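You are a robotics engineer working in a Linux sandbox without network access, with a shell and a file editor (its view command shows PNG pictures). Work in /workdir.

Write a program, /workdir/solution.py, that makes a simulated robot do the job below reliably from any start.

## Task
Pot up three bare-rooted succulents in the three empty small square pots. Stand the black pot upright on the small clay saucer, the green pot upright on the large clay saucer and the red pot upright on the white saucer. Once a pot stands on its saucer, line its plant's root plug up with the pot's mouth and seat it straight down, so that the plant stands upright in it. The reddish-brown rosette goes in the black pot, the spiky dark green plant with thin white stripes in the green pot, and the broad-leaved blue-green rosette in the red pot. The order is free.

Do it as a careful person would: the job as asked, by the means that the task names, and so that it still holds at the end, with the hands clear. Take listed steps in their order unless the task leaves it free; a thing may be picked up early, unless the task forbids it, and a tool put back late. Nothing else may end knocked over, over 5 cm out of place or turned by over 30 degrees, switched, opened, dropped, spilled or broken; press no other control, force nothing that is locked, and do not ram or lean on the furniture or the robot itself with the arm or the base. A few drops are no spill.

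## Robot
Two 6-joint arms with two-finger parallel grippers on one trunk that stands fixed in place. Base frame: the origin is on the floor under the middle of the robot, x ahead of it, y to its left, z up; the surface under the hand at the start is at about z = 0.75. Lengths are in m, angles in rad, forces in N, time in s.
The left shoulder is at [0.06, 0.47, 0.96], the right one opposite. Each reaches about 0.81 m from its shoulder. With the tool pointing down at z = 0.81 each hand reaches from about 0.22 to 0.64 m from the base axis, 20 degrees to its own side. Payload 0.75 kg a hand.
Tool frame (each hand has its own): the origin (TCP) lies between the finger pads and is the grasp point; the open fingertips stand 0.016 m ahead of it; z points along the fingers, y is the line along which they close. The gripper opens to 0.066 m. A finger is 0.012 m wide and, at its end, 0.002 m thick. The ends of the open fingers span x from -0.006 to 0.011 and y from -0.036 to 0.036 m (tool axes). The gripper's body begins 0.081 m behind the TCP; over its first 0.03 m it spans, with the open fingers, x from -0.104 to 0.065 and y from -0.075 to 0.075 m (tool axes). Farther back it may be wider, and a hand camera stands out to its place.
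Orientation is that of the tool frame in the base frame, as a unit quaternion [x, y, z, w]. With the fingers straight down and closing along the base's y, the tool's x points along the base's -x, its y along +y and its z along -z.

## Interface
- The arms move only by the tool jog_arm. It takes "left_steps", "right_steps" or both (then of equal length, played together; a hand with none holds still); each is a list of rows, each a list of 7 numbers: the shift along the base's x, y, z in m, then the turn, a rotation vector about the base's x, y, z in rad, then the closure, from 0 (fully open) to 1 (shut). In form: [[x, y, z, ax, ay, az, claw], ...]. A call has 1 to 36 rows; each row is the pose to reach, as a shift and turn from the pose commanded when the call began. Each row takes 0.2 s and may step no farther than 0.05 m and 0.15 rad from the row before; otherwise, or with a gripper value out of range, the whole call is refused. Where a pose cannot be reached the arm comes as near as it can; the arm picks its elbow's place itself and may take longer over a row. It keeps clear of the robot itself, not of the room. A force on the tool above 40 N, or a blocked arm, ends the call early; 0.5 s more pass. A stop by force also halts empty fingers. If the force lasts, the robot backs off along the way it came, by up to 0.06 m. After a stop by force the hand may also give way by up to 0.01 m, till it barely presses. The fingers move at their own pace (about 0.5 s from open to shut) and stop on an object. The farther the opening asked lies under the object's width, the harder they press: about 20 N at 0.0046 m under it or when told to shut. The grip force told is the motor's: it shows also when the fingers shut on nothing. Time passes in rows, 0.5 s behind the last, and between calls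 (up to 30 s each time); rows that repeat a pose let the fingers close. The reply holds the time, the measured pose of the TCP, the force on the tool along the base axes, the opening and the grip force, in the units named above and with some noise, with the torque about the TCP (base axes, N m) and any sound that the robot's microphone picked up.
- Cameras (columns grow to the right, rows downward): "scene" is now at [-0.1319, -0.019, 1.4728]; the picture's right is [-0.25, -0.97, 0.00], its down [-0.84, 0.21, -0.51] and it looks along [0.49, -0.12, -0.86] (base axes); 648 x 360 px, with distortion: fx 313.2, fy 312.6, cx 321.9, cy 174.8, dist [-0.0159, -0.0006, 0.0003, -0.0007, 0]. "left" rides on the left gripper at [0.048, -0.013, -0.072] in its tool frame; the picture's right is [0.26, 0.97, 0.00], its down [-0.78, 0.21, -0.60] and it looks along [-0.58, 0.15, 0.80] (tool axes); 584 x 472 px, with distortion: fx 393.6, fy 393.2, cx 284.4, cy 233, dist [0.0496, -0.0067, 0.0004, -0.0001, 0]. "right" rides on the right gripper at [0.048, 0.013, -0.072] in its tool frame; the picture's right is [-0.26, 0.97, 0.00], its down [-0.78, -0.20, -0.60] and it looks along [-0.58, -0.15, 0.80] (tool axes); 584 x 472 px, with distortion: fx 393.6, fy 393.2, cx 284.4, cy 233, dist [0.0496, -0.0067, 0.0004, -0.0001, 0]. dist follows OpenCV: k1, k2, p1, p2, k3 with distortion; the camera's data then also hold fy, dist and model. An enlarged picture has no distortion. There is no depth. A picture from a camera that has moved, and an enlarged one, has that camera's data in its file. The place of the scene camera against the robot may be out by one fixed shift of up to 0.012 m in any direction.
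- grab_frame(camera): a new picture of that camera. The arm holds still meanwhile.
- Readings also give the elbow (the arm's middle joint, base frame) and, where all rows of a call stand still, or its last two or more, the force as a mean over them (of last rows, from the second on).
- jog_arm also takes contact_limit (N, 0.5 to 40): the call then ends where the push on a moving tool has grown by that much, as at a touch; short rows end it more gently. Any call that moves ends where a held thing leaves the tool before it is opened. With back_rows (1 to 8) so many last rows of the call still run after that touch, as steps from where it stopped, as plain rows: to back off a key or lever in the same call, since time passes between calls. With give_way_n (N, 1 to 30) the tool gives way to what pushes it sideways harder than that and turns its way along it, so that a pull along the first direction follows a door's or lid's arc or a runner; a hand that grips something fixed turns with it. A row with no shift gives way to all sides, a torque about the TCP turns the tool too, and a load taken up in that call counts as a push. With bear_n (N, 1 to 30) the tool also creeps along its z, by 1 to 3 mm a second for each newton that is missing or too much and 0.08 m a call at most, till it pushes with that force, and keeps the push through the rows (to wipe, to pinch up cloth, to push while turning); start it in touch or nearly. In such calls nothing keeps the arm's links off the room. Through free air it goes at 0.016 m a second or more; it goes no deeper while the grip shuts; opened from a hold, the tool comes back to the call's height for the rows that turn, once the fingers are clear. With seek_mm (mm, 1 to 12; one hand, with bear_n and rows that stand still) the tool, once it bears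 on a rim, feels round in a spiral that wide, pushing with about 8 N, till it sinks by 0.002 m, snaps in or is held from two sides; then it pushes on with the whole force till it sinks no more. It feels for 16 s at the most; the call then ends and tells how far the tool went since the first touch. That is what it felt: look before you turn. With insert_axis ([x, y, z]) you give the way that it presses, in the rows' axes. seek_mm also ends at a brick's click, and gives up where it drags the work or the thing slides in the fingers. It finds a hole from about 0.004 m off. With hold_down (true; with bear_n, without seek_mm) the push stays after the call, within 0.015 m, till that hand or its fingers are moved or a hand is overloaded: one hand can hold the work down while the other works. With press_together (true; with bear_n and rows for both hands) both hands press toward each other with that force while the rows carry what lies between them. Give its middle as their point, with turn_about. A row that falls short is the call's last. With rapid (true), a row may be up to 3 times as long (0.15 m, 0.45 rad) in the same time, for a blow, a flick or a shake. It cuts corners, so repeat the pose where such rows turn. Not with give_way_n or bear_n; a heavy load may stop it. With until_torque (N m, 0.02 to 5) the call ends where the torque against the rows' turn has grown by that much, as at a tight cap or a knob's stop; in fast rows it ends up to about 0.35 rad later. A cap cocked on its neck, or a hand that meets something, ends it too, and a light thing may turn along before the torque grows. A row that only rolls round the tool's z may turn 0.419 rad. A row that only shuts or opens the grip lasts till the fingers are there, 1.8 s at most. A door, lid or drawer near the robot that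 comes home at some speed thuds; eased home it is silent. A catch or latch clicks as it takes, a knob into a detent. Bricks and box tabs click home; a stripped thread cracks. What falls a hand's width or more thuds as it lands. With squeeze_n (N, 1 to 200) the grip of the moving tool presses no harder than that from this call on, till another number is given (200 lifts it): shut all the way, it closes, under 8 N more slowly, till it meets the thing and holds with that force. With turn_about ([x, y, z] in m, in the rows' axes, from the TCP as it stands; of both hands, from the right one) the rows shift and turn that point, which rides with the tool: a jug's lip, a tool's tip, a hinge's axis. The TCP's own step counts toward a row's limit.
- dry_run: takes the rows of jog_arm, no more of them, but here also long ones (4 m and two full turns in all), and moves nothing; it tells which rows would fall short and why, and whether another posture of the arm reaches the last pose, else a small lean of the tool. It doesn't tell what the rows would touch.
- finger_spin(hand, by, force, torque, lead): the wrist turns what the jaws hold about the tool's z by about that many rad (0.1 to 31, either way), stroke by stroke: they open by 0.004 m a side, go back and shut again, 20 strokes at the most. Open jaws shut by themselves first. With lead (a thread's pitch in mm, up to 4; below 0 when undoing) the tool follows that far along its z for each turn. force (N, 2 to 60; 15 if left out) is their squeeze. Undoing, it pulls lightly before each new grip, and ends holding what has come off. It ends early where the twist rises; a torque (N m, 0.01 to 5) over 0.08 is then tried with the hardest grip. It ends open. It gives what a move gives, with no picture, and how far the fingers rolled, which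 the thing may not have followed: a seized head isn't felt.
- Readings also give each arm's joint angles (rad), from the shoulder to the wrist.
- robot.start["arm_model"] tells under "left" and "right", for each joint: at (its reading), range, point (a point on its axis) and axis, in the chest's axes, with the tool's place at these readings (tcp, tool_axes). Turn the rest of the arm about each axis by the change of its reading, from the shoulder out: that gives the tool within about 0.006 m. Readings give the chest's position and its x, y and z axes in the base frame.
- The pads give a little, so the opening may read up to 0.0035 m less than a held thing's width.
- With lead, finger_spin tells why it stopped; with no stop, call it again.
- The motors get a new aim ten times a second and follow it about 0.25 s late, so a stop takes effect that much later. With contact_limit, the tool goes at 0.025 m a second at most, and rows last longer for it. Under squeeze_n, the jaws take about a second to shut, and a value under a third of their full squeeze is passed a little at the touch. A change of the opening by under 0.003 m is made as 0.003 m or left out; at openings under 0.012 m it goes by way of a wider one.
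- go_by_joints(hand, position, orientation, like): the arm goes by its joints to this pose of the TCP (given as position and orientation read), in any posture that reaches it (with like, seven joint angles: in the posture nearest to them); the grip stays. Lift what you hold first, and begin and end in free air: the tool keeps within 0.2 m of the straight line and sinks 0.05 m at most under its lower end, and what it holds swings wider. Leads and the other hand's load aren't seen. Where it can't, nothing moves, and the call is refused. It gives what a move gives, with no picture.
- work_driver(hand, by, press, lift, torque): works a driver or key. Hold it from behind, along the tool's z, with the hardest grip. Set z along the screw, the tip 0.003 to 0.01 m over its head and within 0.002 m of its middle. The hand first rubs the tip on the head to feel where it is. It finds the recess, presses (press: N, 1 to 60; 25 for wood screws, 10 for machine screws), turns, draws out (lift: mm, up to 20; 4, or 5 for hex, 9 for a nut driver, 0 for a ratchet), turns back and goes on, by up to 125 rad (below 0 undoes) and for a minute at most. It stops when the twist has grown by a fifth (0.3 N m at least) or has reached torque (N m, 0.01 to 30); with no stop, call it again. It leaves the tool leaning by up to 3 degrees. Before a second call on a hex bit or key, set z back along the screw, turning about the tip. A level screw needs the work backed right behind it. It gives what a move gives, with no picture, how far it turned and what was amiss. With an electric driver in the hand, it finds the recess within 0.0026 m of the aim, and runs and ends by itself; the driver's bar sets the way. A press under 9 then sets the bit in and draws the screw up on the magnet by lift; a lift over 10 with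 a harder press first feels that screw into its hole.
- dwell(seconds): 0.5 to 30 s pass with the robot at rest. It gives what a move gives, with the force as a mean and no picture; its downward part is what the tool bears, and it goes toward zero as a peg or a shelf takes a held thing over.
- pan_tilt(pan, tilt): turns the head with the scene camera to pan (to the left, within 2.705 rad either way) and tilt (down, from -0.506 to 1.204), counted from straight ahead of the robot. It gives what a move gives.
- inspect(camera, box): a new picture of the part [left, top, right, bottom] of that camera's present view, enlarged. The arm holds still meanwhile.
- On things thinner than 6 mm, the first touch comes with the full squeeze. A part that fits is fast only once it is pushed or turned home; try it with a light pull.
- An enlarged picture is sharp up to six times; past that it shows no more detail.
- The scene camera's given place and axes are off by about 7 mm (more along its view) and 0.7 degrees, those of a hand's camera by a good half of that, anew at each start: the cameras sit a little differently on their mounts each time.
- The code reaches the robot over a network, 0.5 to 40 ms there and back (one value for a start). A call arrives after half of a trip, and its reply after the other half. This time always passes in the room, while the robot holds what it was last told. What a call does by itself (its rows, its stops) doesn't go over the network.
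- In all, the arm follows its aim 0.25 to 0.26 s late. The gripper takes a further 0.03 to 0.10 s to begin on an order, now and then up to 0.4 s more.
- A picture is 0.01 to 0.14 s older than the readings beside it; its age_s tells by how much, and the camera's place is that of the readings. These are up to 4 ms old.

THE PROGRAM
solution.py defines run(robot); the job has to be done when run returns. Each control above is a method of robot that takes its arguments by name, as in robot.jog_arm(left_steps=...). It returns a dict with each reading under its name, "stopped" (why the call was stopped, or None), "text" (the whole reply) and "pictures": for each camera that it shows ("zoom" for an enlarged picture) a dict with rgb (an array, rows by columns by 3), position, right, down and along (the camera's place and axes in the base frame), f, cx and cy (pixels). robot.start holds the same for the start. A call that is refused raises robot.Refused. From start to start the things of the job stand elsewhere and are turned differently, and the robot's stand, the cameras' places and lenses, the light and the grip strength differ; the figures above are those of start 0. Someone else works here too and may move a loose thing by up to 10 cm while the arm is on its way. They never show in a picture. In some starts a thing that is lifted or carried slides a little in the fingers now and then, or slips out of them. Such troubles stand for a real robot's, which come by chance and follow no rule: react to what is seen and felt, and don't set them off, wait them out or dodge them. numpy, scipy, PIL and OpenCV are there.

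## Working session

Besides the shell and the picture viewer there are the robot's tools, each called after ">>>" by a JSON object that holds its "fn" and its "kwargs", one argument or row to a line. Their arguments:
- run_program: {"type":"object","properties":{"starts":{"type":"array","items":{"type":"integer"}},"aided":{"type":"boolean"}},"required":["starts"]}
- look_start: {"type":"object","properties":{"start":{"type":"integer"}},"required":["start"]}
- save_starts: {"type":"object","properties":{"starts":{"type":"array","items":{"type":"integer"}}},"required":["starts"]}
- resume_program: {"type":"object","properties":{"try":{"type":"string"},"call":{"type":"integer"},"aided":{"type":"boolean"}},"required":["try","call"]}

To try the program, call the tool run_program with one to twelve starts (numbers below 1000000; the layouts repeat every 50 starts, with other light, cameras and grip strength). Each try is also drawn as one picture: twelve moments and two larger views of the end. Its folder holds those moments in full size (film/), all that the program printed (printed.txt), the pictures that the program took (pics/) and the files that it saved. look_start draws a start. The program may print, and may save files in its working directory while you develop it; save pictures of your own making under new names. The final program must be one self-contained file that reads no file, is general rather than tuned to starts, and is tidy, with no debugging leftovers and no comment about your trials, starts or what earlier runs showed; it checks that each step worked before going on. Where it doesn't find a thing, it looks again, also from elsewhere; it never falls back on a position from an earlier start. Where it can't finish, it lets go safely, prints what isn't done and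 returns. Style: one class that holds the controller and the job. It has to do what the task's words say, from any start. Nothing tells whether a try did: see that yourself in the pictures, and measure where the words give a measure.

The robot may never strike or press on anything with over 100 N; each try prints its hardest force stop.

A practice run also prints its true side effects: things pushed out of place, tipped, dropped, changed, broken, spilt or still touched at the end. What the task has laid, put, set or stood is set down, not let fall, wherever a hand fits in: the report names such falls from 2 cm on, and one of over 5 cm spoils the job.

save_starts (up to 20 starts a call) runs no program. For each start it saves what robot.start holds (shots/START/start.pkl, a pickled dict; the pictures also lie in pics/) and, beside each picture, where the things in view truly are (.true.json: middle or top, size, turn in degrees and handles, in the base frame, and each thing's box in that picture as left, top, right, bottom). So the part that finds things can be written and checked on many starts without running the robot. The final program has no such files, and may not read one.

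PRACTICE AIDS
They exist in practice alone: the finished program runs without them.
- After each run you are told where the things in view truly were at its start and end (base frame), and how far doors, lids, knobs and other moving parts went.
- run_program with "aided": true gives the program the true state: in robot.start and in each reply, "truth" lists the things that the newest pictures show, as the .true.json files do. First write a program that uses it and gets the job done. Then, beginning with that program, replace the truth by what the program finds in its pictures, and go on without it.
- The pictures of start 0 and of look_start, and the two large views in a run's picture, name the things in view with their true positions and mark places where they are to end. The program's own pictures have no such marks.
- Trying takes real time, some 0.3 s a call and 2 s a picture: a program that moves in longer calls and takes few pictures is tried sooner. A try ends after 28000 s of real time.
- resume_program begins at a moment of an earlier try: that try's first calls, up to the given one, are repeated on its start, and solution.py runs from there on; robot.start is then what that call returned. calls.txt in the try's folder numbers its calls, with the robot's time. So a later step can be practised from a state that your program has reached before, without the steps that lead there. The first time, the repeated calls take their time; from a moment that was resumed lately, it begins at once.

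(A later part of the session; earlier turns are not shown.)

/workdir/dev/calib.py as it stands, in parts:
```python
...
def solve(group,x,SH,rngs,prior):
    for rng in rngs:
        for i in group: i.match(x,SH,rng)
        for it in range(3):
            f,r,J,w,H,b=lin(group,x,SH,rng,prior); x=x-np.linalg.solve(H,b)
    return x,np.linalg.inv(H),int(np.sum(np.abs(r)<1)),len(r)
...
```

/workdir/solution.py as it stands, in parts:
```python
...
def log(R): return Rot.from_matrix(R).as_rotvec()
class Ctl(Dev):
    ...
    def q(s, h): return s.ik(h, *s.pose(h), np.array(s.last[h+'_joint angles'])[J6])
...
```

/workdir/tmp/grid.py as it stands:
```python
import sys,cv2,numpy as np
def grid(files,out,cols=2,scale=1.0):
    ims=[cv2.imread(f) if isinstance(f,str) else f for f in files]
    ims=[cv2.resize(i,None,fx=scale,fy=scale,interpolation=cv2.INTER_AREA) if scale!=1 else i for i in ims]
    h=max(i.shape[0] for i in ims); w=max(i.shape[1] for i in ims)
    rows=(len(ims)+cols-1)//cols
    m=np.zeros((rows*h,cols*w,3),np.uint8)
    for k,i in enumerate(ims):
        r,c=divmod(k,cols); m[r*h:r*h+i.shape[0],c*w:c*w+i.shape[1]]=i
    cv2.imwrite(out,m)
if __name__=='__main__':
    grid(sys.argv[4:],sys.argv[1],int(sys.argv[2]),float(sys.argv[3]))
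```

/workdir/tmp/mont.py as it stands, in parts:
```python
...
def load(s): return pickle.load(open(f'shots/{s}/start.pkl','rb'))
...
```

View /workdir/tmp/g.png

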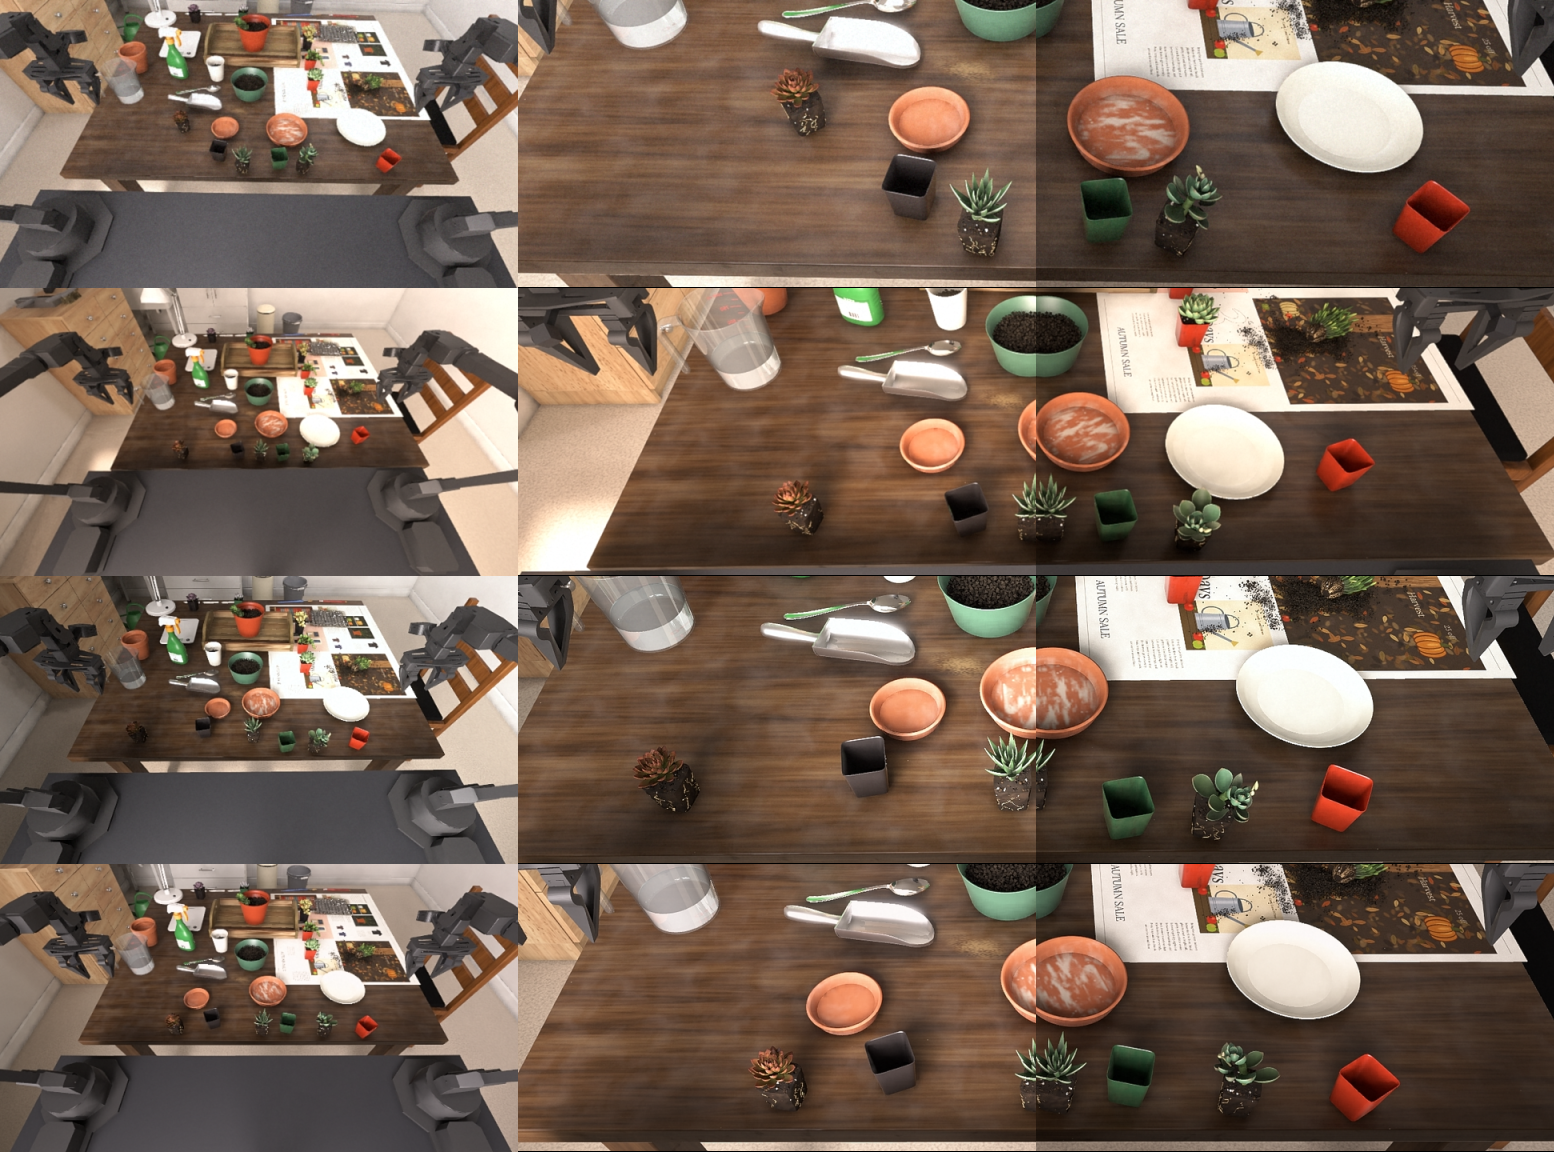

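```bash
mkdir -p /workdir/src; cd /workdir; cat > src/a_head.py <<'E'
"""Pot up three succulents: each pot onto its saucer, then each plant into its pot.

Every thing is known by its shape.  Its outline is matched in the pictures, and one Kalman
filter keeps the poses of the things together with the errors of the cameras and of the arms'
readings, so that each picture corrects all that the next move depends on.

Lengths are in m and angles in rad, but the shapes are written in mm.  A pose is a 4 x 4
matrix; a twist is a shift followed by a rotation vector.
"""
from itertools import product
from types import SimpleNamespace

import cv2
import numpy as np
from scipy import ndimage
from scipy.spatial import cKDTree
from scipy.spatial.transform import Rotation

MM = 0.001
TABLE = 0.75
UP = np.array([0.0, 0.0, 1.0])
SIDES = {"left": 1, "right": -1}
JOINTS = [0, 1, 3, 4, 5, 6]  # the entries of a joint reading that belong to real joints


# ---------------------------------------------------------------------------- geometry

def turn(vector):
    return cv2.Rodrigues(np.asarray(vector, float))[0]


def frame(position, axes=np.eye(3)):
    pose = np.eye(4)
    pose[:3, :3], pose[:3, 3] = axes, position
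    return pose


def inverse(pose):
    return frame(-pose[:3, 3] @ pose[:3, :3], pose[:3, :3].T)


def carry(pose, points):
    return points @ pose[:3, :3].T + pose[:3, 3]


def nudge(pose, twist):
    return frame(pose[:3, 3] + twist[:3], turn(twist[3:]) @ pose[:3, :3])


def shifted(pose, shift):
    return frame(pose[:3, 3] + shift, pose[:3, :3])


def between(start, end):
    """The twist that takes one pose to another."""
    rotation = Rotation.from_matrix(end[:3, :3] @ start[:3, :3].T).as_rotvec()
    return np.r_[end[:3, 3] - start[:3, 3], rotation]


def wrap(angle, period=2 * np.pi):
    return (angle + period / 2) % period - period / 2


def heading(pose):
    """How far a thing, or the line along which a tool closes, is turned about the vertical."""
    return np.arctan2(-pose[0, 1], pose[1, 1])


def lean(pose):
    return np.arccos(np.clip(pose[2, 2], -1, 1))


def pointing(yaw, pitch=0.0):
    """The axes of a tool that points down, leant forward by pitch and then turned by yaw."""
    return turn(yaw * UP) @ turn([0, np.pi - pitch, 0])


def kinematics(links, angles):
    """The tool's pose at these joint angles, and the twist that each joint gives it."""
    pose, points, axes = np.eye(4), [], []
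    for point, axis, angle in zip(links.points, links.axes, angles - links.zero):
        points.append(carry(pose, point))
        axes.append(pose[:3, :3] @ axis)
        rotation = turn(axis * angle)
        pose = pose @ frame(point - rotation @ point, rotation)
    pose = pose @ links.tool
    return pose, np.hstack([np.cross(axes, pose[:3, 3] - points), axes]).T


def joint_angles(links, goal, angles):
    """The joint angles near the given ones that bring the tool closest to a pose."""
    for _ in range(30):
        pose, jacobian = kinematics(links, angles)
        error = between(pose, goal)
        if np.abs(error).max() < 2e-5:
            break
        step = np.linalg.solve(jacobian.T @ jacobian + 2e-5 * np.eye(6), jacobian.T @ error)
        angles = angles + step / max(1, np.abs(step).max() / 0.35)
    return angles


E
cat > src/b_shapes.py <<'E'
# ------------------------------------------------------------------------------ shapes

def circle(radius, height):
    angle = np.linspace(0, 2 * np.pi, 48, endpoint=False)
    return np.c_[radius * np.cos(angle), radius * np.sin(angle), np.full(48, height)]


def square(half, corner, height):
    """A level square with rounded corners."""
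    angle = np.linspace(0, np.pi / 2, 4)
    arc = np.c_[np.c_[np.cos(angle), np.sin(angle)] * corner + half - corner, np.full(4, height)]
    return np.vstack([arc @ turn(k * np.pi / 2 * UP).T for k in range(4)])


def solid(*rings):
    """One convex part through the given rings of points."""
    return np.vstack(rings)[None] * MM


def finger_parts(opening):
    """The two wedge-shaped fingers, in the tool frame."""
    wedge = np.array([[5, 0, 16], [5, 1.3, 16], [19, 0, -55], [20, 29.8, -55]]) * MM
    wedge = np.vstack([wedge, wedge * [-1, 1, 1]]) + [0, opening / 2, 0]
    return np.array([wedge, wedge * [1, -1, 1]])


POT_HEIGHT = 57.5 * MM
POT_FLOOR = 3 * MM
PLUG_HEIGHT = 45.5 * MM
POT = solid(square(20.6, 6.6, 0), square(25.5, 7.1, 57.5))
PLUG = solid(square(19, 8, 0), square(21.9, 8, 45.5))
SMALL_SAUCER = solid(circle(43.3, 0), circle(50.2, 18.4), circle(48.9, 20))
LARGE_SAUCER = solid(circle(65.2, 0), circle(75.1, 25.8), circle(74.3, 28))
WHITE_SAUCER = solid(circle(55, 0), circle(90, 18.3))

# Weights on log red, green and blue; their sum rises by about 1 from the table to the thing.
BLACK = np.array([-1.0, 0.0, 0.5]) * 3
GREEN = np.array([-1.0, 1.0, 0.0]) * 4
RED = np.array([1.0, -0.5, -0.5]) * 3
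CLAY = np.array([1.0, 0.0, -0.3]) * 3
WHITE = np.array([0.2, 0.3, 0.5]) * 3
SOIL = np.array([-0.6, -0.3, -0.1]) * 3


E
cat > src/c_vision.py <<'E'
# ---------------------------------------------------------------------------- pictures

def prepare(camera, picture):
    """A picture as an undistorted view of log colours; NaN marks what is not seen."""
    matrix = np.array([[picture["f"], 0, picture["cx"]],
                       [0, picture.get("fy", picture["f"]), picture["cy"]], [0, 0, 1]])
    colour = np.log(cv2.GaussianBlur(picture["rgb"].astype(np.float32), (0, 0), 0.8) + 12)
    distortion = np.asarray(picture.get("dist", np.zeros(5)), float)
    source, _ = cv2.initUndistortRectifyMap(matrix, distortion, None, matrix,
                                            colour.shape[1::-1], cv2.CV_32FC2)
    axes = np.column_stack([picture["right"], picture["down"], picture["along"]])
    return SimpleNamespace(camera=camera, matrix=matrix, colour=sample(colour, source),
                           pose=frame(picture["position"], Rotation.from_matrix(axes).as_matrix()))


def sample(image, pixels):
    """The image's values at any array of pixel positions."""
    flat = pixels.reshape(-1, 2).astype(np.float32)
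    rows = np.resize(flat, (len(flat) // 1024 + 1, 1024, 2))
    values = cv2.remap(image, rows, None, cv2.INTER_LINEAR, borderValue=(np.nan,) * 3)
    return values.reshape(-1, *image.shape[2:])[:len(flat)].reshape(
        *pixels.shape[:-1], *image.shape[2:])


def project(view, points):
    """The pixels of points given in the camera's frame."""
    return points @ view.matrix[:2].T / np.maximum(points[..., 2:], 0.01)


def paint(mask, view, parts):
    """Mark the convex parts, given in the camera's frame, in a mask."""
    for pixels in project(view, parts[parts[..., 2].max(axis=1) > 0.02]):
        cv2.fillConvexPoly(mask, cv2.convexHull(np.int32(pixels * 16)), 1, shift=4)


def outline(view, thing, pose, spacing=2.5 * MM):
    """Points of a thing, in its own frame, that lie on its outline when it stands at this pose
    in the camera's frame; with the inward step of 1 mm in pixels, and the tint of each."""
    mask = np.zeros(view.colour.shape[:2], np.float32)
    found = []
    for tint, parts in thing.layers:
        placed = carry(pose, parts)
        paint(mask, view, placed)
        pixels = project(view, placed).astype(np.float32)
        hulls = [cv2.convexHull(part, returnPoints=False).ravel() + k * len(part)
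                 for k, part in enumerate(pixels)]
        first, second = np.concatenate(hulls), np.concatenate([np.roll(h, -1) for h in hulls])
        corners, pixels = parts.reshape(-1, 3), pixels.reshape(-1, 2)
        sides = corners[second] - corners[first]
        ends = np.r_[0, np.cumsum(np.linalg.norm(sides, axis=1))]
        way = np.interp(np.arange(spacing / 2, ends[-1], spacing), ends, np.arange(len(ends)))
        side = way.astype(int)
        points = corners[first[side]] + sides[side] * (way - side)[:, None]
        along = (pixels[second] - pixels[first])[side]
        seen = carry(pose, points)
        scale = view.matrix[0, 0] * MM / np.maximum(seen[:, 2:], 0.02)
        inward = along[:, ::-1] * [-1, 1] / (np.linalg.norm(along, axis=1)[:, None] + 1e-9)
        beside = project(view, seen) - inward * np.maximum(1.2 * scale, 2)
        keep = ~(sample(mask, beside) > 0.5) & (points[:, 2] > thing.hidden_below)
        found.append((points[keep], (inward * scale)[keep], np.tile(tint, (keep.sum(), 1))))
    return [np.concatenate(column) for column in zip(*found)]


def contrast(colour, pixels, inward, tints, gap):
    """How much more of the tint there is inside than outside, gap mm to either side."""
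    step = inward * np.maximum(gap, 1 / np.linalg.norm(inward, axis=-1, keepdims=True))
    return ((sample(colour, pixels + step) - sample(colour, pixels - step)) * tints).sum(axis=-1)


def find_edges(colour, pixels, inward, tints, reach):
    """For each outline point, the mm inward to the clearest edge within reach, and its contrast."""
    offsets = np.linspace(-reach, reach, 25)
    lines = pixels + offsets[:, None, None] * inward
    profile = np.mean([contrast(colour, lines + k * inward[:, ::-1] * [-1, 1], inward, tints, 0.6)
                       for k in (-0.7, 0, 0.7)], axis=0)
    hidden = np.isnan(profile[8:17]).any(axis=0)
    profile = np.nan_to_num(profile)
    best = np.argmax(profile * np.exp(-0.5 * (offsets[:, None] / reach) ** 2), axis=0).clip(1, 23)
    before, peak, after = (profile[best + k, np.arange(len(best))] for k in (-1, 0, 1))
    fine = np.clip((after - before) / np.maximum(2 * (2 * peak - before - after), 1e-6), -1, 1)
    return offsets[best] + fine * reach / 12, np.where(hidden, np.nan, peak)


E
cat > src/d_class.py <<'E'
class Potter:
    """The controller of both arms, what is known of the scene, and the job."""

    def __init__(self, robot):
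        self.robot = robot
        self.state, self.covariance = np.zeros(0), np.zeros((0, 0))
        self.errors = {"scene": self.unknowns([0.009] * 3 + [0.012] * 3)}
        self.arms = {hand: self.new_arm(hand) for hand in SIDES}
        self.things = []
        self.sets = [self.new_set(*entry) for entry in SETS]
        self.read(robot.start)

    def unknowns(self, spread):
        """Add unknowns with this uncertainty to the filter; gives their indices."""
        first = len(self.state)
        self.state = np.r_[self.state, np.zeros(len(spread))]
        self.covariance = np.pad(self.covariance, (0, len(spread)))
        indices = np.arange(first, len(self.state))
        self.loosen(indices, spread)
        return indices

    def loosen(self, indices, spread):
        self.covariance[indices, indices] += np.square(spread)

    def new_arm(self, hand):
        model, chest = self.robot.start["arm_model"][hand], self.robot.start["chest position"]
        axes = np.array(model["axis"])[JOINTS]
        links = SimpleNamespace(
            points=np.array(model["point"])[JOINTS] + chest, zero=np.array(model["at"])[JOINTS],
            axes=axes / np.linalg.norm(axes, axis=1)[:, None],
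            limits=np.array(model["range"])[JOINTS],
            tool=frame(np.add(model["tcp"], chest),
                       Rotation.from_matrix(np.transpose(model["tool_axes"])).as_matrix()))
        self.errors[hand] = self.unknowns([0.004] * 3 + [0.006] * 3)
        arm = SimpleNamespace(name=hand, links=links, angles=links.zero, slack=np.zeros(6),
                              claw=0.0, opening=0.066, force=0.0,
                              errors=self.unknowns([0.014, 0.014, 0.018, 0.05, 0.035, 0.035]))
        arm.fingers = self.new_thing("fingers", [], held_by=arm, hidden_below=-0.02)
        return arm

    def new_thing(self, name, layers, period=None, held_by=None, hidden_below=-1.0):
        """A thing has layers of convex parts, front to back, and looks the same after a turn by
        its period.  Its pose is its base, in the frame of the tool that holds it or else of the
        robot, changed by its unknowns."""
        return SimpleNamespace(name=name, layers=layers, period=period, held_by=held_by,
                               hidden_below=hidden_below, base=np.eye(4), known=False,
                               errors=self.unknowns(np.zeros(6)))

    def new_set(self, saucer, pot, plant):
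        group = SimpleNamespace(
            saucer=self.new_thing(saucer[0], [saucer[1:3]]), floor=saucer[3],
            pot=self.new_thing(pot[0], [(pot[1], POT)], np.pi / 2),
            plant=self.new_thing(plant[0], [plant[1:3], (SOIL, PLUG)], 2 * np.pi))
        self.things += [group.saucer, group.pot, group.plant]
        return group

    # ---------------------------------------------------------------------- what is known

    def tool(self, arm, state=None):
        state = self.state if state is None else state
        return kinematics(arm.links, arm.angles + state[arm.errors])[0]

    def pose(self, thing, state=None):
        state = self.state if state is None else state
        pose = nudge(thing.base, state[thing.errors])
        return self.tool(thing.held_by, state) @ pose if thing.held_by else pose

    def eye(self, view, state=None):
        """The true pose of the camera that took a view."""
        state = self.state if state is None else state
        pose = nudge(view.pose, state[self.errors[view.camera]])
        return self.tool(self.arms[view.camera], state) @ pose if view.camera in SIDES else pose

    def assume(self, thing, pose, spread, held_by=None):
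        """Forget what was known of a thing's pose and start again from this one."""
        thing.base = inverse(self.tool(held_by)) @ pose if held_by else pose
        thing.held_by, thing.known = held_by, True
        self.state[thing.errors] = 0
        self.covariance[thing.errors] = self.covariance[:, thing.errors] = 0
        self.loosen(thing.errors, spread)

    def linearise(self, view, thing, state):
        """A thing's pose in the camera's frame, the unknowns on which that depends, and the
        twist that each of them gives it."""
        arms = {arm.name: arm.errors for arm in (self.arms.get(view.camera), thing.held_by) if arm}
        indices = np.concatenate([self.errors[view.camera], thing.errors, *arms.values()])
        states = np.vstack([state, state + 1e-5 * np.eye(len(state))[indices]])
        pose, *others = [inverse(self.eye(view, s)) @ self.pose(thing, s) for s in states]
        return pose, indices, np.array([between(pose, other) for other in others]).T / 1e-5

    # ---------------------------------------------------------------------------- seeing

    def picture(self, camera, box=None):
        if box is None:
            reply = self.robot.grab_frame(camera=camera)
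        else:
            reply = self.robot.inspect(camera=camera, box=[int(edge) for edge in box])
        self.read(reply)
        view = prepare(camera, reply["pictures"][camera if box is None else "zoom"])
        if camera in SIDES:
            arm = self.arms[camera]
            view.pose = inverse(kinematics(arm.links, arm.angles)[0]) @ view.pose
            self.loosen(arm.errors, JITTER)
        return view

    def unhidden(self, view, thing):
        """The view's colours without what the fingers and nearer things cover."""
        to_camera = inverse(self.eye(view))
        mask = np.zeros(view.colour.shape[:2], np.uint8)

        def distance(item):
            return np.linalg.norm(carry(to_camera @ self.pose(item), item.layers[0][1].mean((0, 1))))

        fingers = [self.arms[view.camera].fingers] if view.camera in SIDES else []
        others = [other for other in self.things if other.known and
                  (other.held_by or other.period and distance(other) < distance(thing))]
        for other in fingers + others:
            if other is not thing:
                for _, parts in other.layers:
                    paint(mask, view, carry(to_camera @ self.pose(other), parts))
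        mask = cv2.dilate(mask, np.ones((9, 9) if fingers else (3, 3), np.uint8))
        return np.where(mask[..., None] > 0, np.float32(np.nan), view.colour)

    def search(self, view, colour, thing, pose, spread):
        """Slide a thing across the view and turn it, as far as its pose is uncertain, to where
        its outline fits best.  The pose and its covariance are in the camera's frame."""
        ray = pose[:3, 3] / np.linalg.norm(pose[:3, 3])
        across = np.linalg.svd(ray[None])[2][1:]
        variances, axes = np.linalg.eigh(across @ spread[:3, :3] @ across.T)
        sigma = np.sqrt(variances + (1.5 * MM) ** 2)
        step = max(1.5 * MM, sigma.max() / 7)
        grid = np.array(list(product(*(np.arange(-n, n + 1) * step for n in 3 * sigma // step))))
        grid = grid[np.sum((grid / sigma) ** 2, axis=1) < 9]
        shifts, doubt = grid @ axes.T @ across, np.sum((grid / sigma) ** 2, axis=1)
        axis = pose[:3, 2]
        span = min(2.5 * np.sqrt(axis @ spread[3:, 3:] @ axis), (thing.period or 0) / 2)
        best = (-np.inf, pose)
        for angle in np.arange(-(span // 0.16), span // 0.16 + 1) * 0.16:
            turned = nudge(pose, np.r_[0, 0, 0, axis * angle])
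            points, inward, tints = outline(view, thing, turned, 5 * MM)
            pixels = project(view, carry(turned, points) + shifts[:, None])
            values = contrast(colour, pixels, inward, tints, 0.7 * step / MM).clip(-0.5, 1)
            scores = np.nansum(values, axis=1) / (np.isfinite(values).sum(axis=1) + 15)
            scores -= 0.015 * doubt
            if scores.max() > best[0]:
                best = scores.max(), shifted(turned, shifts[scores.argmax()])
        return best[1]

    def match(self, view, thing):
        """Fit a thing's outline to a view.  Gives the filter's state and covariance after that,
        the number of outline points in sight and the share of them that lie on an edge."""
        result = SimpleNamespace(state=self.state, covariance=self.covariance, seen=0, fit=0.0)
        pose, indices, twists = self.linearise(view, thing, self.state)
        middle = carry(pose, thing.layers[0][1].mean((0, 1)))
        size = np.array(view.colour.shape[1::-1])
        margin = 0.08 * view.matrix[0, 0] / max(middle[2], 0.03)
        if middle[2] < 0.03 or np.any(np.abs(project(view, middle) - size / 2) > size / 2 + margin):
            return result
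        colour, prior = self.unhidden(view, thing), self.covariance[np.ix_(indices, indices)]
        start = self.search(view, colour, thing, pose, twists @ prior @ twists.T)
        state = self.state
        for reach in (5, 3.5, 2.5, 2):
            points, inward, tints = outline(view, thing, start)
            pixels = project(view, carry(start, points))
            offsets, strength = find_edges(colour, pixels, inward, tints, reach)
            good = strength > 0.15
            if good.sum() < 12:
                return result
            edges, inward = (pixels + offsets[:, None] * inward)[good], inward[good]
            points, normals = points[good], inward / np.sum(inward ** 2, axis=1)[:, None]

            def misses(at):
                return np.sum((project(view, carry(at, points)) - edges) * normals, axis=1)

            miss = misses(pose)
            slopes = np.array([misses(nudge(pose, twist)) - miss for twist in 1e-5 * np.eye(6)])
            slopes = slopes.T / 1e-5 @ twists
            miss -= slopes @ (state - self.state)[indices]
            trust = np.minimum(strength[good] / 0.6, 1) / (0.8 + 0.8 / np.sum(inward ** 2, axis=1))
            left = offsets[good]
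            for _ in range(4):
                weights = trust / (1 + (2 * left / reach) ** 2) ** 2
                information = slopes.T @ (slopes * weights[:, None])
                gain = self.covariance[:, indices] @ np.linalg.inv(
                    np.eye(len(indices)) + information @ prior)
                change = -gain @ slopes.T @ (weights * miss)
                left = miss + slopes @ change[indices]
            state = self.state + change
            pose, indices, twists = self.linearise(view, thing, state)
            start = pose
        covariance = self.covariance - gain @ information @ self.covariance[indices]
        result.state, result.covariance = state, (covariance + covariance.T) / 2
        result.seen = int(np.isfinite(strength).sum())
        result.fit = np.sum(np.minimum(strength[good] / 0.4, 1) * (np.abs(left) < 1)) / result.seen
        return result

    def track(self, view, thing):
        """Update the filter from a thing's outline, if it is seen about where it should be."""
        result = self.match(view, thing)
        if result.fit < MIN_FIT or result.seen < MIN_SEEN:
            return False
        self.state, self.covariance = result.state, result.covariance
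        return True

    def look(self, arm):
        """Take a picture with a hand's camera; gives the names of the things seen in it."""
        view = self.picture(arm.name)
        self.track(view, arm.fingers)
        order = sorted(self.things, key=lambda thing: thing.period or 0)
        return [thing.name for thing in order if thing.known and self.track(view, thing)]

    # ---------------------------------------------------------------------------- moving

    def read(self, reply):
        """Take over the readings of a reply."""
        for hand, arm in self.arms.items():
            if hand + "_position" not in reply:
                continue
            axes = Rotation.from_quat(reply[hand + "_orientation"]).as_matrix()
            angles = joint_angles(arm.links, frame(reply[hand + "_position"], axes),
                                  np.array(reply[hand + "_joint angles"])[JOINTS])
            moved, arm.angles = angles - arm.angles, angles
            play = self.play(arm, angles)
            arm.slack = np.clip(arm.slack - moved, -play, play)
            self.loosen(arm.errors, DRIFT * np.sqrt(np.abs(moved).max()))
            arm.opening = reply[hand + "_gripper_width"]
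            arm.force = reply[hand + "_finger_force"]
            arm.fingers.layers = [(BLACK, finger_parts(arm.opening))]

    @staticmethod
    def play(arm, angles):
        """How far each joint trails its command; the shoulder's friction grows with its load."""
        reach = np.linalg.norm(kinematics(arm.links, angles)[0][:2, 3] - arm.links.points[0, :2])
        return np.array([0.002, 0.002 + 0.038 * reach, 0.006, 0.0015, 0.003, 0.002])

    @staticmethod
    def bearing(arm, position):
        x, y = position[:2] - arm.links.points[0, :2]
        return np.arctan2(y, x)

    def jog(self, arm, rows, **options):
        steps = [[*map(float, row), arm.claw] for row in rows]
        reply = self.robot.jog_arm(**{arm.name + "_steps": steps}, **options)
        self.read(reply)
        if reply["stopped"]:
            arm.slack = np.zeros(6)
        return not reply["stopped"]

    def move(self, arm, goal, step=0.028):
        """Go in a straight line to a pose, with the slack of each joint taken up on the way.
        Gives False if the arm was stopped."""
        start = self.tool(arm)
        yaws = [self.bearing(arm, pose[:3, 3]) for pose in (start, goal)]
        yaws = [yaw + wrap(heading(pose) - yaw) for yaw, pose in zip(yaws, (start, goal))]
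        spin = np.r_[0, 0, 0, (yaws[1] - yaws[0]) * UP]
        rest = between(nudge(start, spin), goal)
        count = 1.57 * max(np.linalg.norm(rest[:3]) / step,
                           (abs(spin[5]) + np.linalg.norm(rest[3:])) / 0.1)
        offsets = self.state[arm.errors]
        path = [arm.angles + offsets] * 2
        for share in (1 - np.cos(np.linspace(0, np.pi, int(count) + 3)[1:])) / 2:
            pose = nudge(nudge(start, share * spin), share * rest)
            path.append(joint_angles(arm.links, pose, path[-1]))
        path = np.array(path + path[-1:]) - offsets
        commands, slack = [arm.angles + arm.slack], arm.slack
        for k, angles in enumerate(path):
            ahead = path[min(k + 3, len(path) - 1)] - path[max(k - 1, 0)]
            wanted = np.where(np.abs(ahead) > 0.0008, np.sign(ahead) * self.play(arm, angles), slack)
            slack = slack + np.clip(wanted - slack, -0.025, 0.025)
            commands.append(angles + slack)
        poses = [kinematics(arm.links, angles)[0] for angles in commands]
        for first in range(0, len(poses) - 1, 26):
            last = min(first + 26, len(poses) - 1)
            arm.slack = arm.slack + commands[last] - commands[first]
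            if not self.jog(arm, [between(poses[first], pose) for pose in poses[first + 1:last + 1]]):
                return False
        return True

    def settle(self, arm, goal, tolerance=1.2 * MM, step=0.02):
        """Go to a pose and correct what is left.  Gives False if the arm was stopped."""
        for _ in range(4):
            if not self.move(arm, goal, step):
                return False
            if np.linalg.norm(between(self.tool(arm), goal)[:3]) < tolerance:
                break
        return True

    def park(self, arm):
        side = SIDES[arm.name]
        self.move(arm, frame([0.33, 0.44 * side, 1.03], pointing(-0.1 * side)))

E
cat > src/b2_sets.py <<'E'
BLOB = lambda r, a, b: solid(circle(8, a), circle(r, (a + b) / 2), circle(r * .6, b))
RUST = np.array([1.0, -0.3, -0.7]) * 3
SETS = [
    (("small clay saucer", CLAY, SMALL_SAUCER, 8 * MM), ("black pot", BLACK), ("reddish rosette", RUST, BLOB(30, 48, 86))),
    (("large clay saucer", CLAY, LARGE_SAUCER, 8 * MM), ("green pot", GREEN), ("spiky plant", GREEN, BLOB(38, 48, 106))),
    (("white saucer", WHITE, WHITE_SAUCER, 4 * MM), ("red pot", RED), ("blue-green rosette", GREEN, BLOB(40, 48, 94))),
]
JITTER = np.array([1, 1, 1, 2, 2, 2]) * 0.0004
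DRIFT = np.array([0.003, 0.005, 0.005, 0.008, 0.008, 0.008])
MIN_FIT, MIN_SEEN = 0.5, 20


E
cat > dev/hooks.py <<'E'


import pickle
TRUE = {'small clay saucer': 'plant saucer', 'large clay saucer': 'clay saucer', 'white saucer': 'white saucer', 'black pot': 'red houseleek nursery pot',
        'green pot': 'zebra haworthia nursery pot', 'red pot': 'blue echeveria nursery pot', 'reddish rosette': 'red houseleek', 'spiky plant': 'zebra haworthia', 'blue-green rosette': 'blue echeveria'}
OFF = {'red houseleek': (-.0015, .0015), 'zebra haworthia': (-.002, .0006), 'blue echeveria': (-.0024, .0043)}
def true_pose(t):
    R = turn(np.radians(t['yaw'])*UP)
    return frame(np.r_[t['centre'][:2], t['foot_top_z'][0]] + R @ [*OFF.get(t['name'], (0, 0)), 0], R)
class Tap:
    """records every call and reply"""
    def __init__(s, robot):
        s.robot, s.start, s.Refused, s.calls, s.truth = robot, robot.start, robot.Refused, [], {}
        s.note(robot.start)
    def note(s, r):
        for t in r.get('truth', []):
            if 'centre' in t and t['name'] in TRUE.values(): s.truth[t['name']] = dict(t, call=len(s.calls))
    def __getattr__(s, name):
        def call(**kw):
            r = getattr(s.robot, name)(**kw); s.note(r); q = dict(r)
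            if q.get('pictures'): q['pictures'] = {k: dict(p, rgb=cv2.imencode('.png', p['rgb'])[1]) for k, p in q['pictures'].items()}
            s.calls.append((name, kw, q))
            if r.get('stopped'): print('   STOP', len(s.calls), r['stopped'][:150])
            return r
        return call
    def save(s): pickle.dump((dict(s.start), s.calls), open('tap.pkl', 'wb'))
np.set_printoptions(precision=1, suppress=True, linewidth=200)
def mmdeg(t): return np.r_[t[:3]*1e3, np.degrees(t[3:])]
E
cat > dev/mk.py <<'E'
import sys,glob
src=''.join(open(f).read() for f in sorted(glob.glob('/workdir/src/*.py'),key=lambda f:f.replace('b2','bz')))
open('/workdir/dev/core.py','w').write(src+open('/workdir/dev/hooks.py').read())
if len(sys.argv)>1: open('/workdir/solution.py','w').write(src if sys.argv[1]=='final' else src+open('/workdir/dev/hooks.py').read()+open(sys.argv[1]).read())
E
cat > dev/x1.py <<'E'
def run(robot):
    robot = Tap(robot); p = Potter(robot); rng = np.random.default_rng(0)
    for arm in p.arms.values(): p.park(arm)
    p.read(robot.pan_tilt(pan=0.0, tilt=0.93)); p.picture('scene')
    for t in p.things: p.assume(t, true_pose(robot.truth[TRUE[t.name]]), [.0004, .0004, .0002, .001, .001, .006])
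    for t in p.things:
        if t.period and t.period > 6: t.skip = True
    track = p.track; p.track = lambda v, t: not hasattr(t, 'skip') and track(v, t)
    for g, hands in zip(p.sets, (['left'], ['left', 'right'], ['right'])):
        for hand in hands:
            arm = p.arms[hand]; c = p.pose(g.plant)[:3, 3] + [0, 0, .065]; az = p.bearing(arm, c)
            p.move(arm, frame([.36, .2*SIDES[hand], 1.0], pointing(-.5*SIDES[hand]))); print(p.look(arm), np.degrees(p.state[arm.errors]), mmdeg(p.state[p.errors[hand]]))
            for k, d in enumerate(np.radians(np.arange(-150, 151, 20))):
                if len(hands) == 2 and abs(d) > 1.7: continue
                for el, pitch, dist in ([(.3, .35, .17), (.55, .2, .15), (.8, 0, .15)][k % 3], (.55, .1, .17), (.8, 0, .15)):
                    yaw = az + d; R = pointing(yaw + .2*SIDES[hand]*0, pitch)
                    cam = c + dist*np.array([-np.cos(yaw)*np.cos(el), -np.sin(yaw)*np.cos(el), np.sin(el)])
                    goal = frame(cam - R @ [.048, -.013*SIDES[hand], -.072], R); q = joint_angles(arm.links, goal, arm.angles)
                    pts = carry(goal, np.vstack([finger_parts(.066).reshape(-1, 3), [[.06, 0, -.06], [-.1, 0, -.08], [0, .075, -.08], [0, -.075, -.08]]]))
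                    clear = min(np.min(np.maximum(np.linalg.norm(pts[:, :2]-p.pose(t)[:2, 3], axis=1)-(.04 if t.period else .08), pts[:, 2]-TABLE-max(l[1][..., 2].max() for l in t.layers))) for t in p.things)
                    ok = clear > .015 and q[2] > .9 and q[2] < 2.8 and q[4] > .3 and np.abs(between(kinematics(arm.links, q)[0], goal)).max() < .001 and goal[2, 3] > .82
                    if ok: break
                if not ok: continue
                high = goal.copy(); high[2, 3] = .91
                p.move(arm, high); p.move(arm, goal); e = between(goal, p.tool(arm)); seen = p.look(arm); robot.calls[-1][1]['tag'] = g.plant.name
                print(hand, g.plant.name, round(np.degrees(d)), el, mmdeg(e)[:3], len(seen), np.degrees(p.state[arm.errors]), mmdeg(p.state[p.errors[hand]])[:3])
                p.move(arm, high)
            p.park(arm)
    robot.save()
E
python3 dev/mk.py dev/x1.py; cat > tmp/t6.py <<'E'
import sys; sys.path[:0]=['dev','tmp']
from core import *
import time
from grid import grid
class Fake:
    def __init__(s,start): s.start=start
for s in (0,4,5):
    D=pickle.load(open(f'runs/006_start{s}/log.pkl','rb')); f=Fake(D['start']); p=Potter(f); L=D['log']
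    for t in p.things: p.assume(t,true_pose(L[0]['truth'][TRUE[t.name]]),[.0004,.0004,.0002,.001,.001,.006])
    M=pickle.load(open('dev/mount.pkl','rb'))
    for e in L[1:3]+L[9:]:
        f.grab_frame=lambda camera:dict(e['read'],pictures={camera:e['pic']}); t0=time.time(); v=p.picture(e['cam']); out=[]
        for t in ([p.arms[e['cam']].fingers] if e['cam']!='scene' else [])+[t for t in sorted(p.things,key=lambda t:t.period or 0) if (t.period or 0)<6]:
            r=p.match(v,t); ok=p.track(v,t)
            if r.seen: out.append(f'{t.name[:7]} {r.seen} {r.fit:.2f}')
        print(e['cam'],round(time.time()-t0,1),out,np.degrees(p.state[p.arms[e['cam']].errors]) if e['cam']!='scene' else '',mmdeg(p.state[p.errors[e['cam']]]))
    for h in SIDES: print(h,mmdeg(M[f'runs/006_start{s}',h]))
E
python3 tmp/t6.py
```

```text
scene 0.2 ['small c 137 1.00', 'black p 115 0.48']  [ 2.3  5.  -4.5 -0.7 -0.1  0.3]
scene 0.3 ['large c 195 1.00', 'white s 226 0.97', 'green p 115 0.97', 'red pot 119 0.76']  [ 4.  -2.4 -2.2 -0.5  0.1  0.8]
right 0.9 ['fingers 69 0.84', 'small c 97 0.88', 'large c 135 0.94', 'green p 115 0.87'] [-0.5  0.5 -0.6  0.2  3.3 -1.7] [-3.5  0.7 -3.4 -0.1  0.1 -0. ]
right 0.9 ['fingers 68 0.60', 'large c 79 0.99', 'white s 165 0.92', 'green p 56 0.82'] [-1.1  0.1 -0.3  0.6  2.9 -2.9] [-4.1  1.1 -3.9  0.2  0.7  0.1]
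right 0.9 ['fingers 68 0.63', 'large c 148 0.73', 'white s 54 0.75', 'green p 42 0.97'] [-1.   0.5 -0.5  0.5  2.9 -2.7] [-4.1  1.  -3.8  0.1  0.7  0.1]
right 0.7 ['fingers 68 0.75', 'white s 134 0.96', 'red pot 115 0.99'] [-0.8  1.3 -0.8  1.   2.  -2.5] [-4.3  0.9 -3.8  0.1  0.8  0.1]
right 0.6 ['fingers 69 0.91', 'white s 135 0.96'] [-0.8  0.8 -1.   1.3  2.7 -2.4] [-4.3  0.7 -3.8 -0.   0.8  0.1]
right 0.7 ['fingers 68 0.90', 'large c 105 1.00', 'white s 23 1.00'] [-0.5  0.8 -1.2  0.2  3.1 -2.4] [-4.2  0.7 -3.7 -0.1  0.8  0.1]
left 1.2 ['fingers 67 0.70', 'small c 27 1.00', 'large c 170 0.84', 'white s 141 0.81', 'black p 97 0.59', 'green p 85 0.86'] [ 0.6 -1.2  2.1  0.8 -2.7  2.1] [-2.8 -1.  -4.2 -0.2 -0.4 -0. ]
left 1.3 ['fingers 67 0.97', 'small c 63 0.97', 'large c 147 0.93', 'white s 174 0.90', 'black p 59 0.41', 'green p 106 0.91', 'red pot 75 0.97'] [ 0.3 -1.2  2.2  0.9 -2.5  1.8] [-2.9 -1.4 -3.5 -0.3 -0.6 -0. ]
left 0.8 ['fingers 68 0.27', 'small c 138 1.00', 'black p 119 0.47'] [ 0.4 -1.4  2.3  1.3 -3.   1.9] [-3.  -1.3 -3.6 -0.3 -0.5 -0. ]
left 0.4 ['fingers 68 0.34'] [ 0.4 -1.4  2.3  1.3 -3.   1.9] [-3.  -1.3 -3.6 -0.3 -0.5 -0. ]
left 0.6 ['fingers 68 0.40', 'small c 32 1.00'] [ 0.3 -1.4  2.4  1.  -2.9  1.9] [-3.  -1.3 -3.6 -0.3 -0.5 -0. ]
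left 0.9 ['fingers 68 0.75', 'small c 112 1.00', 'large c 83 0.77', 'white s 38 0.18'] [ 0.1 -1.7  2.8  0.9 -2.7  1.8] [-3.  -1.3 -3.7 -0.3 -0.4 -0. ]
left [-3.6  0.5 -3.2  0.1 -0.2  0. ]
right [-3.2  0.5 -3.5 -0.2 -0.2  0.1]
scene 0.3 ['small c 138 1.00', 'large c 58 1.00', 'black p 119 0.53']  [11.8  7.  -4.3 -0.4  0.5 -1. ]
scene 0.3 ['large c 181 0.96', 'white s 205 1.00', 'green p 115 1.00', 'red pot 115 0.96']  [12.2  0.9 -8.8 -0.   0.3 -0.8]
right 1.1 ['fingers 68 0.96', 'small c 136 0.90', 'large c 132 0.96', 'white s 35 1.00', 'black p 43 0.88', 'green p 119 0.99'] [-1.4 -0.2  0.   0.2  2.5 -1.7] [-1.6 -0.7 -3.7 -0.3  0.1 -0. ]
right 0.8 ['fingers 69 0.60', 'large c 106 0.96', 'white s 125 0.97', 'green p 25 1.00'] [-1.1  0.1 -0.2  0.2  2.7 -1.4] [-1.1 -0.7 -4.  -0.2 -0.1 -0. ]
right 1.0 ['fingers 69 0.98', 'small c 90 0.79', 'large c 190 0.94', 'white s 77 1.00', 'green p 103 0.97'] [-1.3 -0.1  0.1 -0.3  2.4 -1.4] [-1.2 -0.8 -4.1 -0.3 -0.1  0. ]
right 0.7 ['fingers 69 0.72', 'white s 27 1.00', 'red pot 115 0.83'] [-1.1  0.2  0.3  0.1  1.4 -1.8] [-1.1 -0.9 -4.  -0.2 -0.  -0. ]
right 0.7 ['fingers 69 0.85', 'white s 118 1.00', 'red pot 77 0.82'] [-0.8 -0.   0.1  0.4  2.  -1.4] [-1.1 -0.9 -4.1 -0.2 -0.  -0. ]
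right 0.7 ['fingers 69 0.70', 'small c 17 1.00', 'large c 121 0.94'] [-0.7 -0.2  0.1 -0.1  2.2 -1.2] [-1.2 -1.  -4.2 -0.3  0.  -0. ]
left 1.1 ['fingers 68 0.61', 'small c 50 1.00', 'large c 205 0.89', 'white s 26 1.00', 'black p 116 0.35', 'green p 86 1.00'] [-0.2 -1.1  2.   2.1 -1.1  0.7] [ 2.3 -0.5 -3.9  0.3 -0.2  0.1]
left 1.2 ['fingers 68 0.67', 'small c 53 1.00', 'large c 117 0.81', 'white s 191 0.83', 'black p 119 0.22', 'green p 74 1.00', 'red pot 60 1.00'] [-0.4 -1.   1.8  2.  -0.9  0.7] [ 2.3 -0.6 -4.7  0.5 -0.2  0.1]
left 0.9 ['fingers 69 0.63', 'small c 137 0.96', 'large c 63 1.00', 'black p 119 0.34'] [-0.3 -0.9  1.9  2.  -1.2  0.5] [ 2.4 -0.4 -5.   0.5 -0.2  0.1]
left 0.6 ['fingers 68 0.76', 'small c 76 1.00'] [-0.4 -1.1  1.8  2.  -1.6  0.6] [ 2.5 -0.5 -5.2  0.5 -0.2 -0. ]
left 0.4 ['fingers 69 0.87'] [-0.3 -1.1  1.8  2.  -1.6  0.5] [ 2.4 -0.5 -5.3  0.5 -0.2 -0.2]
left 0.7 ['fingers 68 0.80', 'small c 126 1.00', 'large c 34 1.00'] [-0.2 -1.4  2.2  1.7 -1.3  0.8] [ 2.3 -0.5 -5.4  0.6 -0.1 -0.1]
left [ 1.5 -0.8 -4.2  0.2 -0.  -0.2]
right [-0.9 -0.6 -4.7 -0.1 -0.1  0.1]
scene 0.3 ['small c 137 0.96', 'large c 168 1.00', 'black p 115 0.62', 'green p 43 1.00']  [-13.5  -3.   14.6  -0.   -0.1   0.3]
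scene 0.3 ['large c 64 0.91', 'white s 226 0.93', 'green p 119 0.94', 'red pot 115 0.97']  [-10.8  -4.4  16.7   0.    0.1   0.4]
right 0.9 ['fingers 68 0.79', 'large c 139 0.99', 'white s 140 0.88', 'green p 119 0.93'] [ 2.2  0.7 -0.3 -5.3 -0.4  2.7] [-2.5  2.5 -3.2  0.  -0.2  0.2]
right 0.9 ['fingers 68 0.84', 'large c 203 0.92', 'white s 88 1.00', 'green p 51 0.98'] [ 2.2  0.5  0.2 -5.6 -0.7  3. ] [-2.5  3.  -2.8  0.2 -0.1  0.2]
right 0.9 ['fingers 68 0.82', 'large c 203 0.93', 'white s 175 0.87', 'green p 34 1.00'] [ 2.4  0.4  0.1 -5.5 -0.7  3. ] [-2.4  3.1 -3.1  0.2 -0.1  0.3]
right 0.7 ['fingers 68 0.91', 'white s 113 0.82', 'red pot 115 0.98'] [ 2.4  0.2 -0.3 -5.3  0.3  2.8] [-2.2  3.  -3.1  0.2 -0.2  0.3]
right 0.6 ['fingers 68 0.94', 'white s 116 1.00'] [ 2.4  0.4 -0.3 -5.4 -0.   2.9] [-2.2  2.9 -3.1  0.2 -0.2  0.3]
right 0.7 ['fingers 68 0.96', 'large c 153 0.98', 'white s 41 0.87'] [ 2.2  0.6 -0.4 -5.5  0.4  2.7] [-1.8  2.9 -2.9  0.2 -0.5  0.3]
left 1.1 ['fingers 65 0.87', 'small c 22 0.94', 'large c 177 0.98', 'white s 101 0.66', 'green p 16 1.00'] [ 0.7 -0.1  0.5 -1.5  0.3  4. ] [-0.6  2.8 -0.9 -0.1 -0.2 -0.3]
left 1.0 ['fingers 66 0.79', 'large c 111 0.92', 'white s 178 0.97', 'green p 74 0.76', 'red pot 22 1.00'] [ 0.3 -0.1  0.4 -1.7  0.6  3.6] [-0.4  3.  -1.5 -0.  -0.2 -0.3]
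left 0.8 ['fingers 65 0.98', 'small c 138 1.00', 'large c 37 0.95', 'black p 119 0.49'] [ 0.3 -0.2  0.4 -1.2  0.4  3.4] [-0.5  2.8 -1.4 -0.  -0.1 -0.3]
left 0.7 ['fingers 65 0.75', 'small c 54 1.00', 'black p 61 0.50'] [ 0.3 -0.2  0.4 -1.   0.4  3.1] [-0.5  2.6 -1.2 -0.  -0.1 -0.3]
left 0.7 ['fingers 65 0.94', 'small c 54 1.00', 'black p 61 0.40'] [ 0.4 -0.2  0.4 -1.1  0.4  3.1] [-0.5  2.6 -1.2  0.  -0.1 -0.3]
left 0.6 ['fingers 65 0.69', 'small c 126 1.00'] [ 0.5 -0.4  0.4 -0.7  0.2  3.2] [-0.5  2.6 -1.3  0.1 -0.  -0.4]
left [ 0.7  3.4 -0.5  0.   0.1 -0.2]
right [-2.1  2.9 -3.9 -0.2 -0.1  0.1]
```

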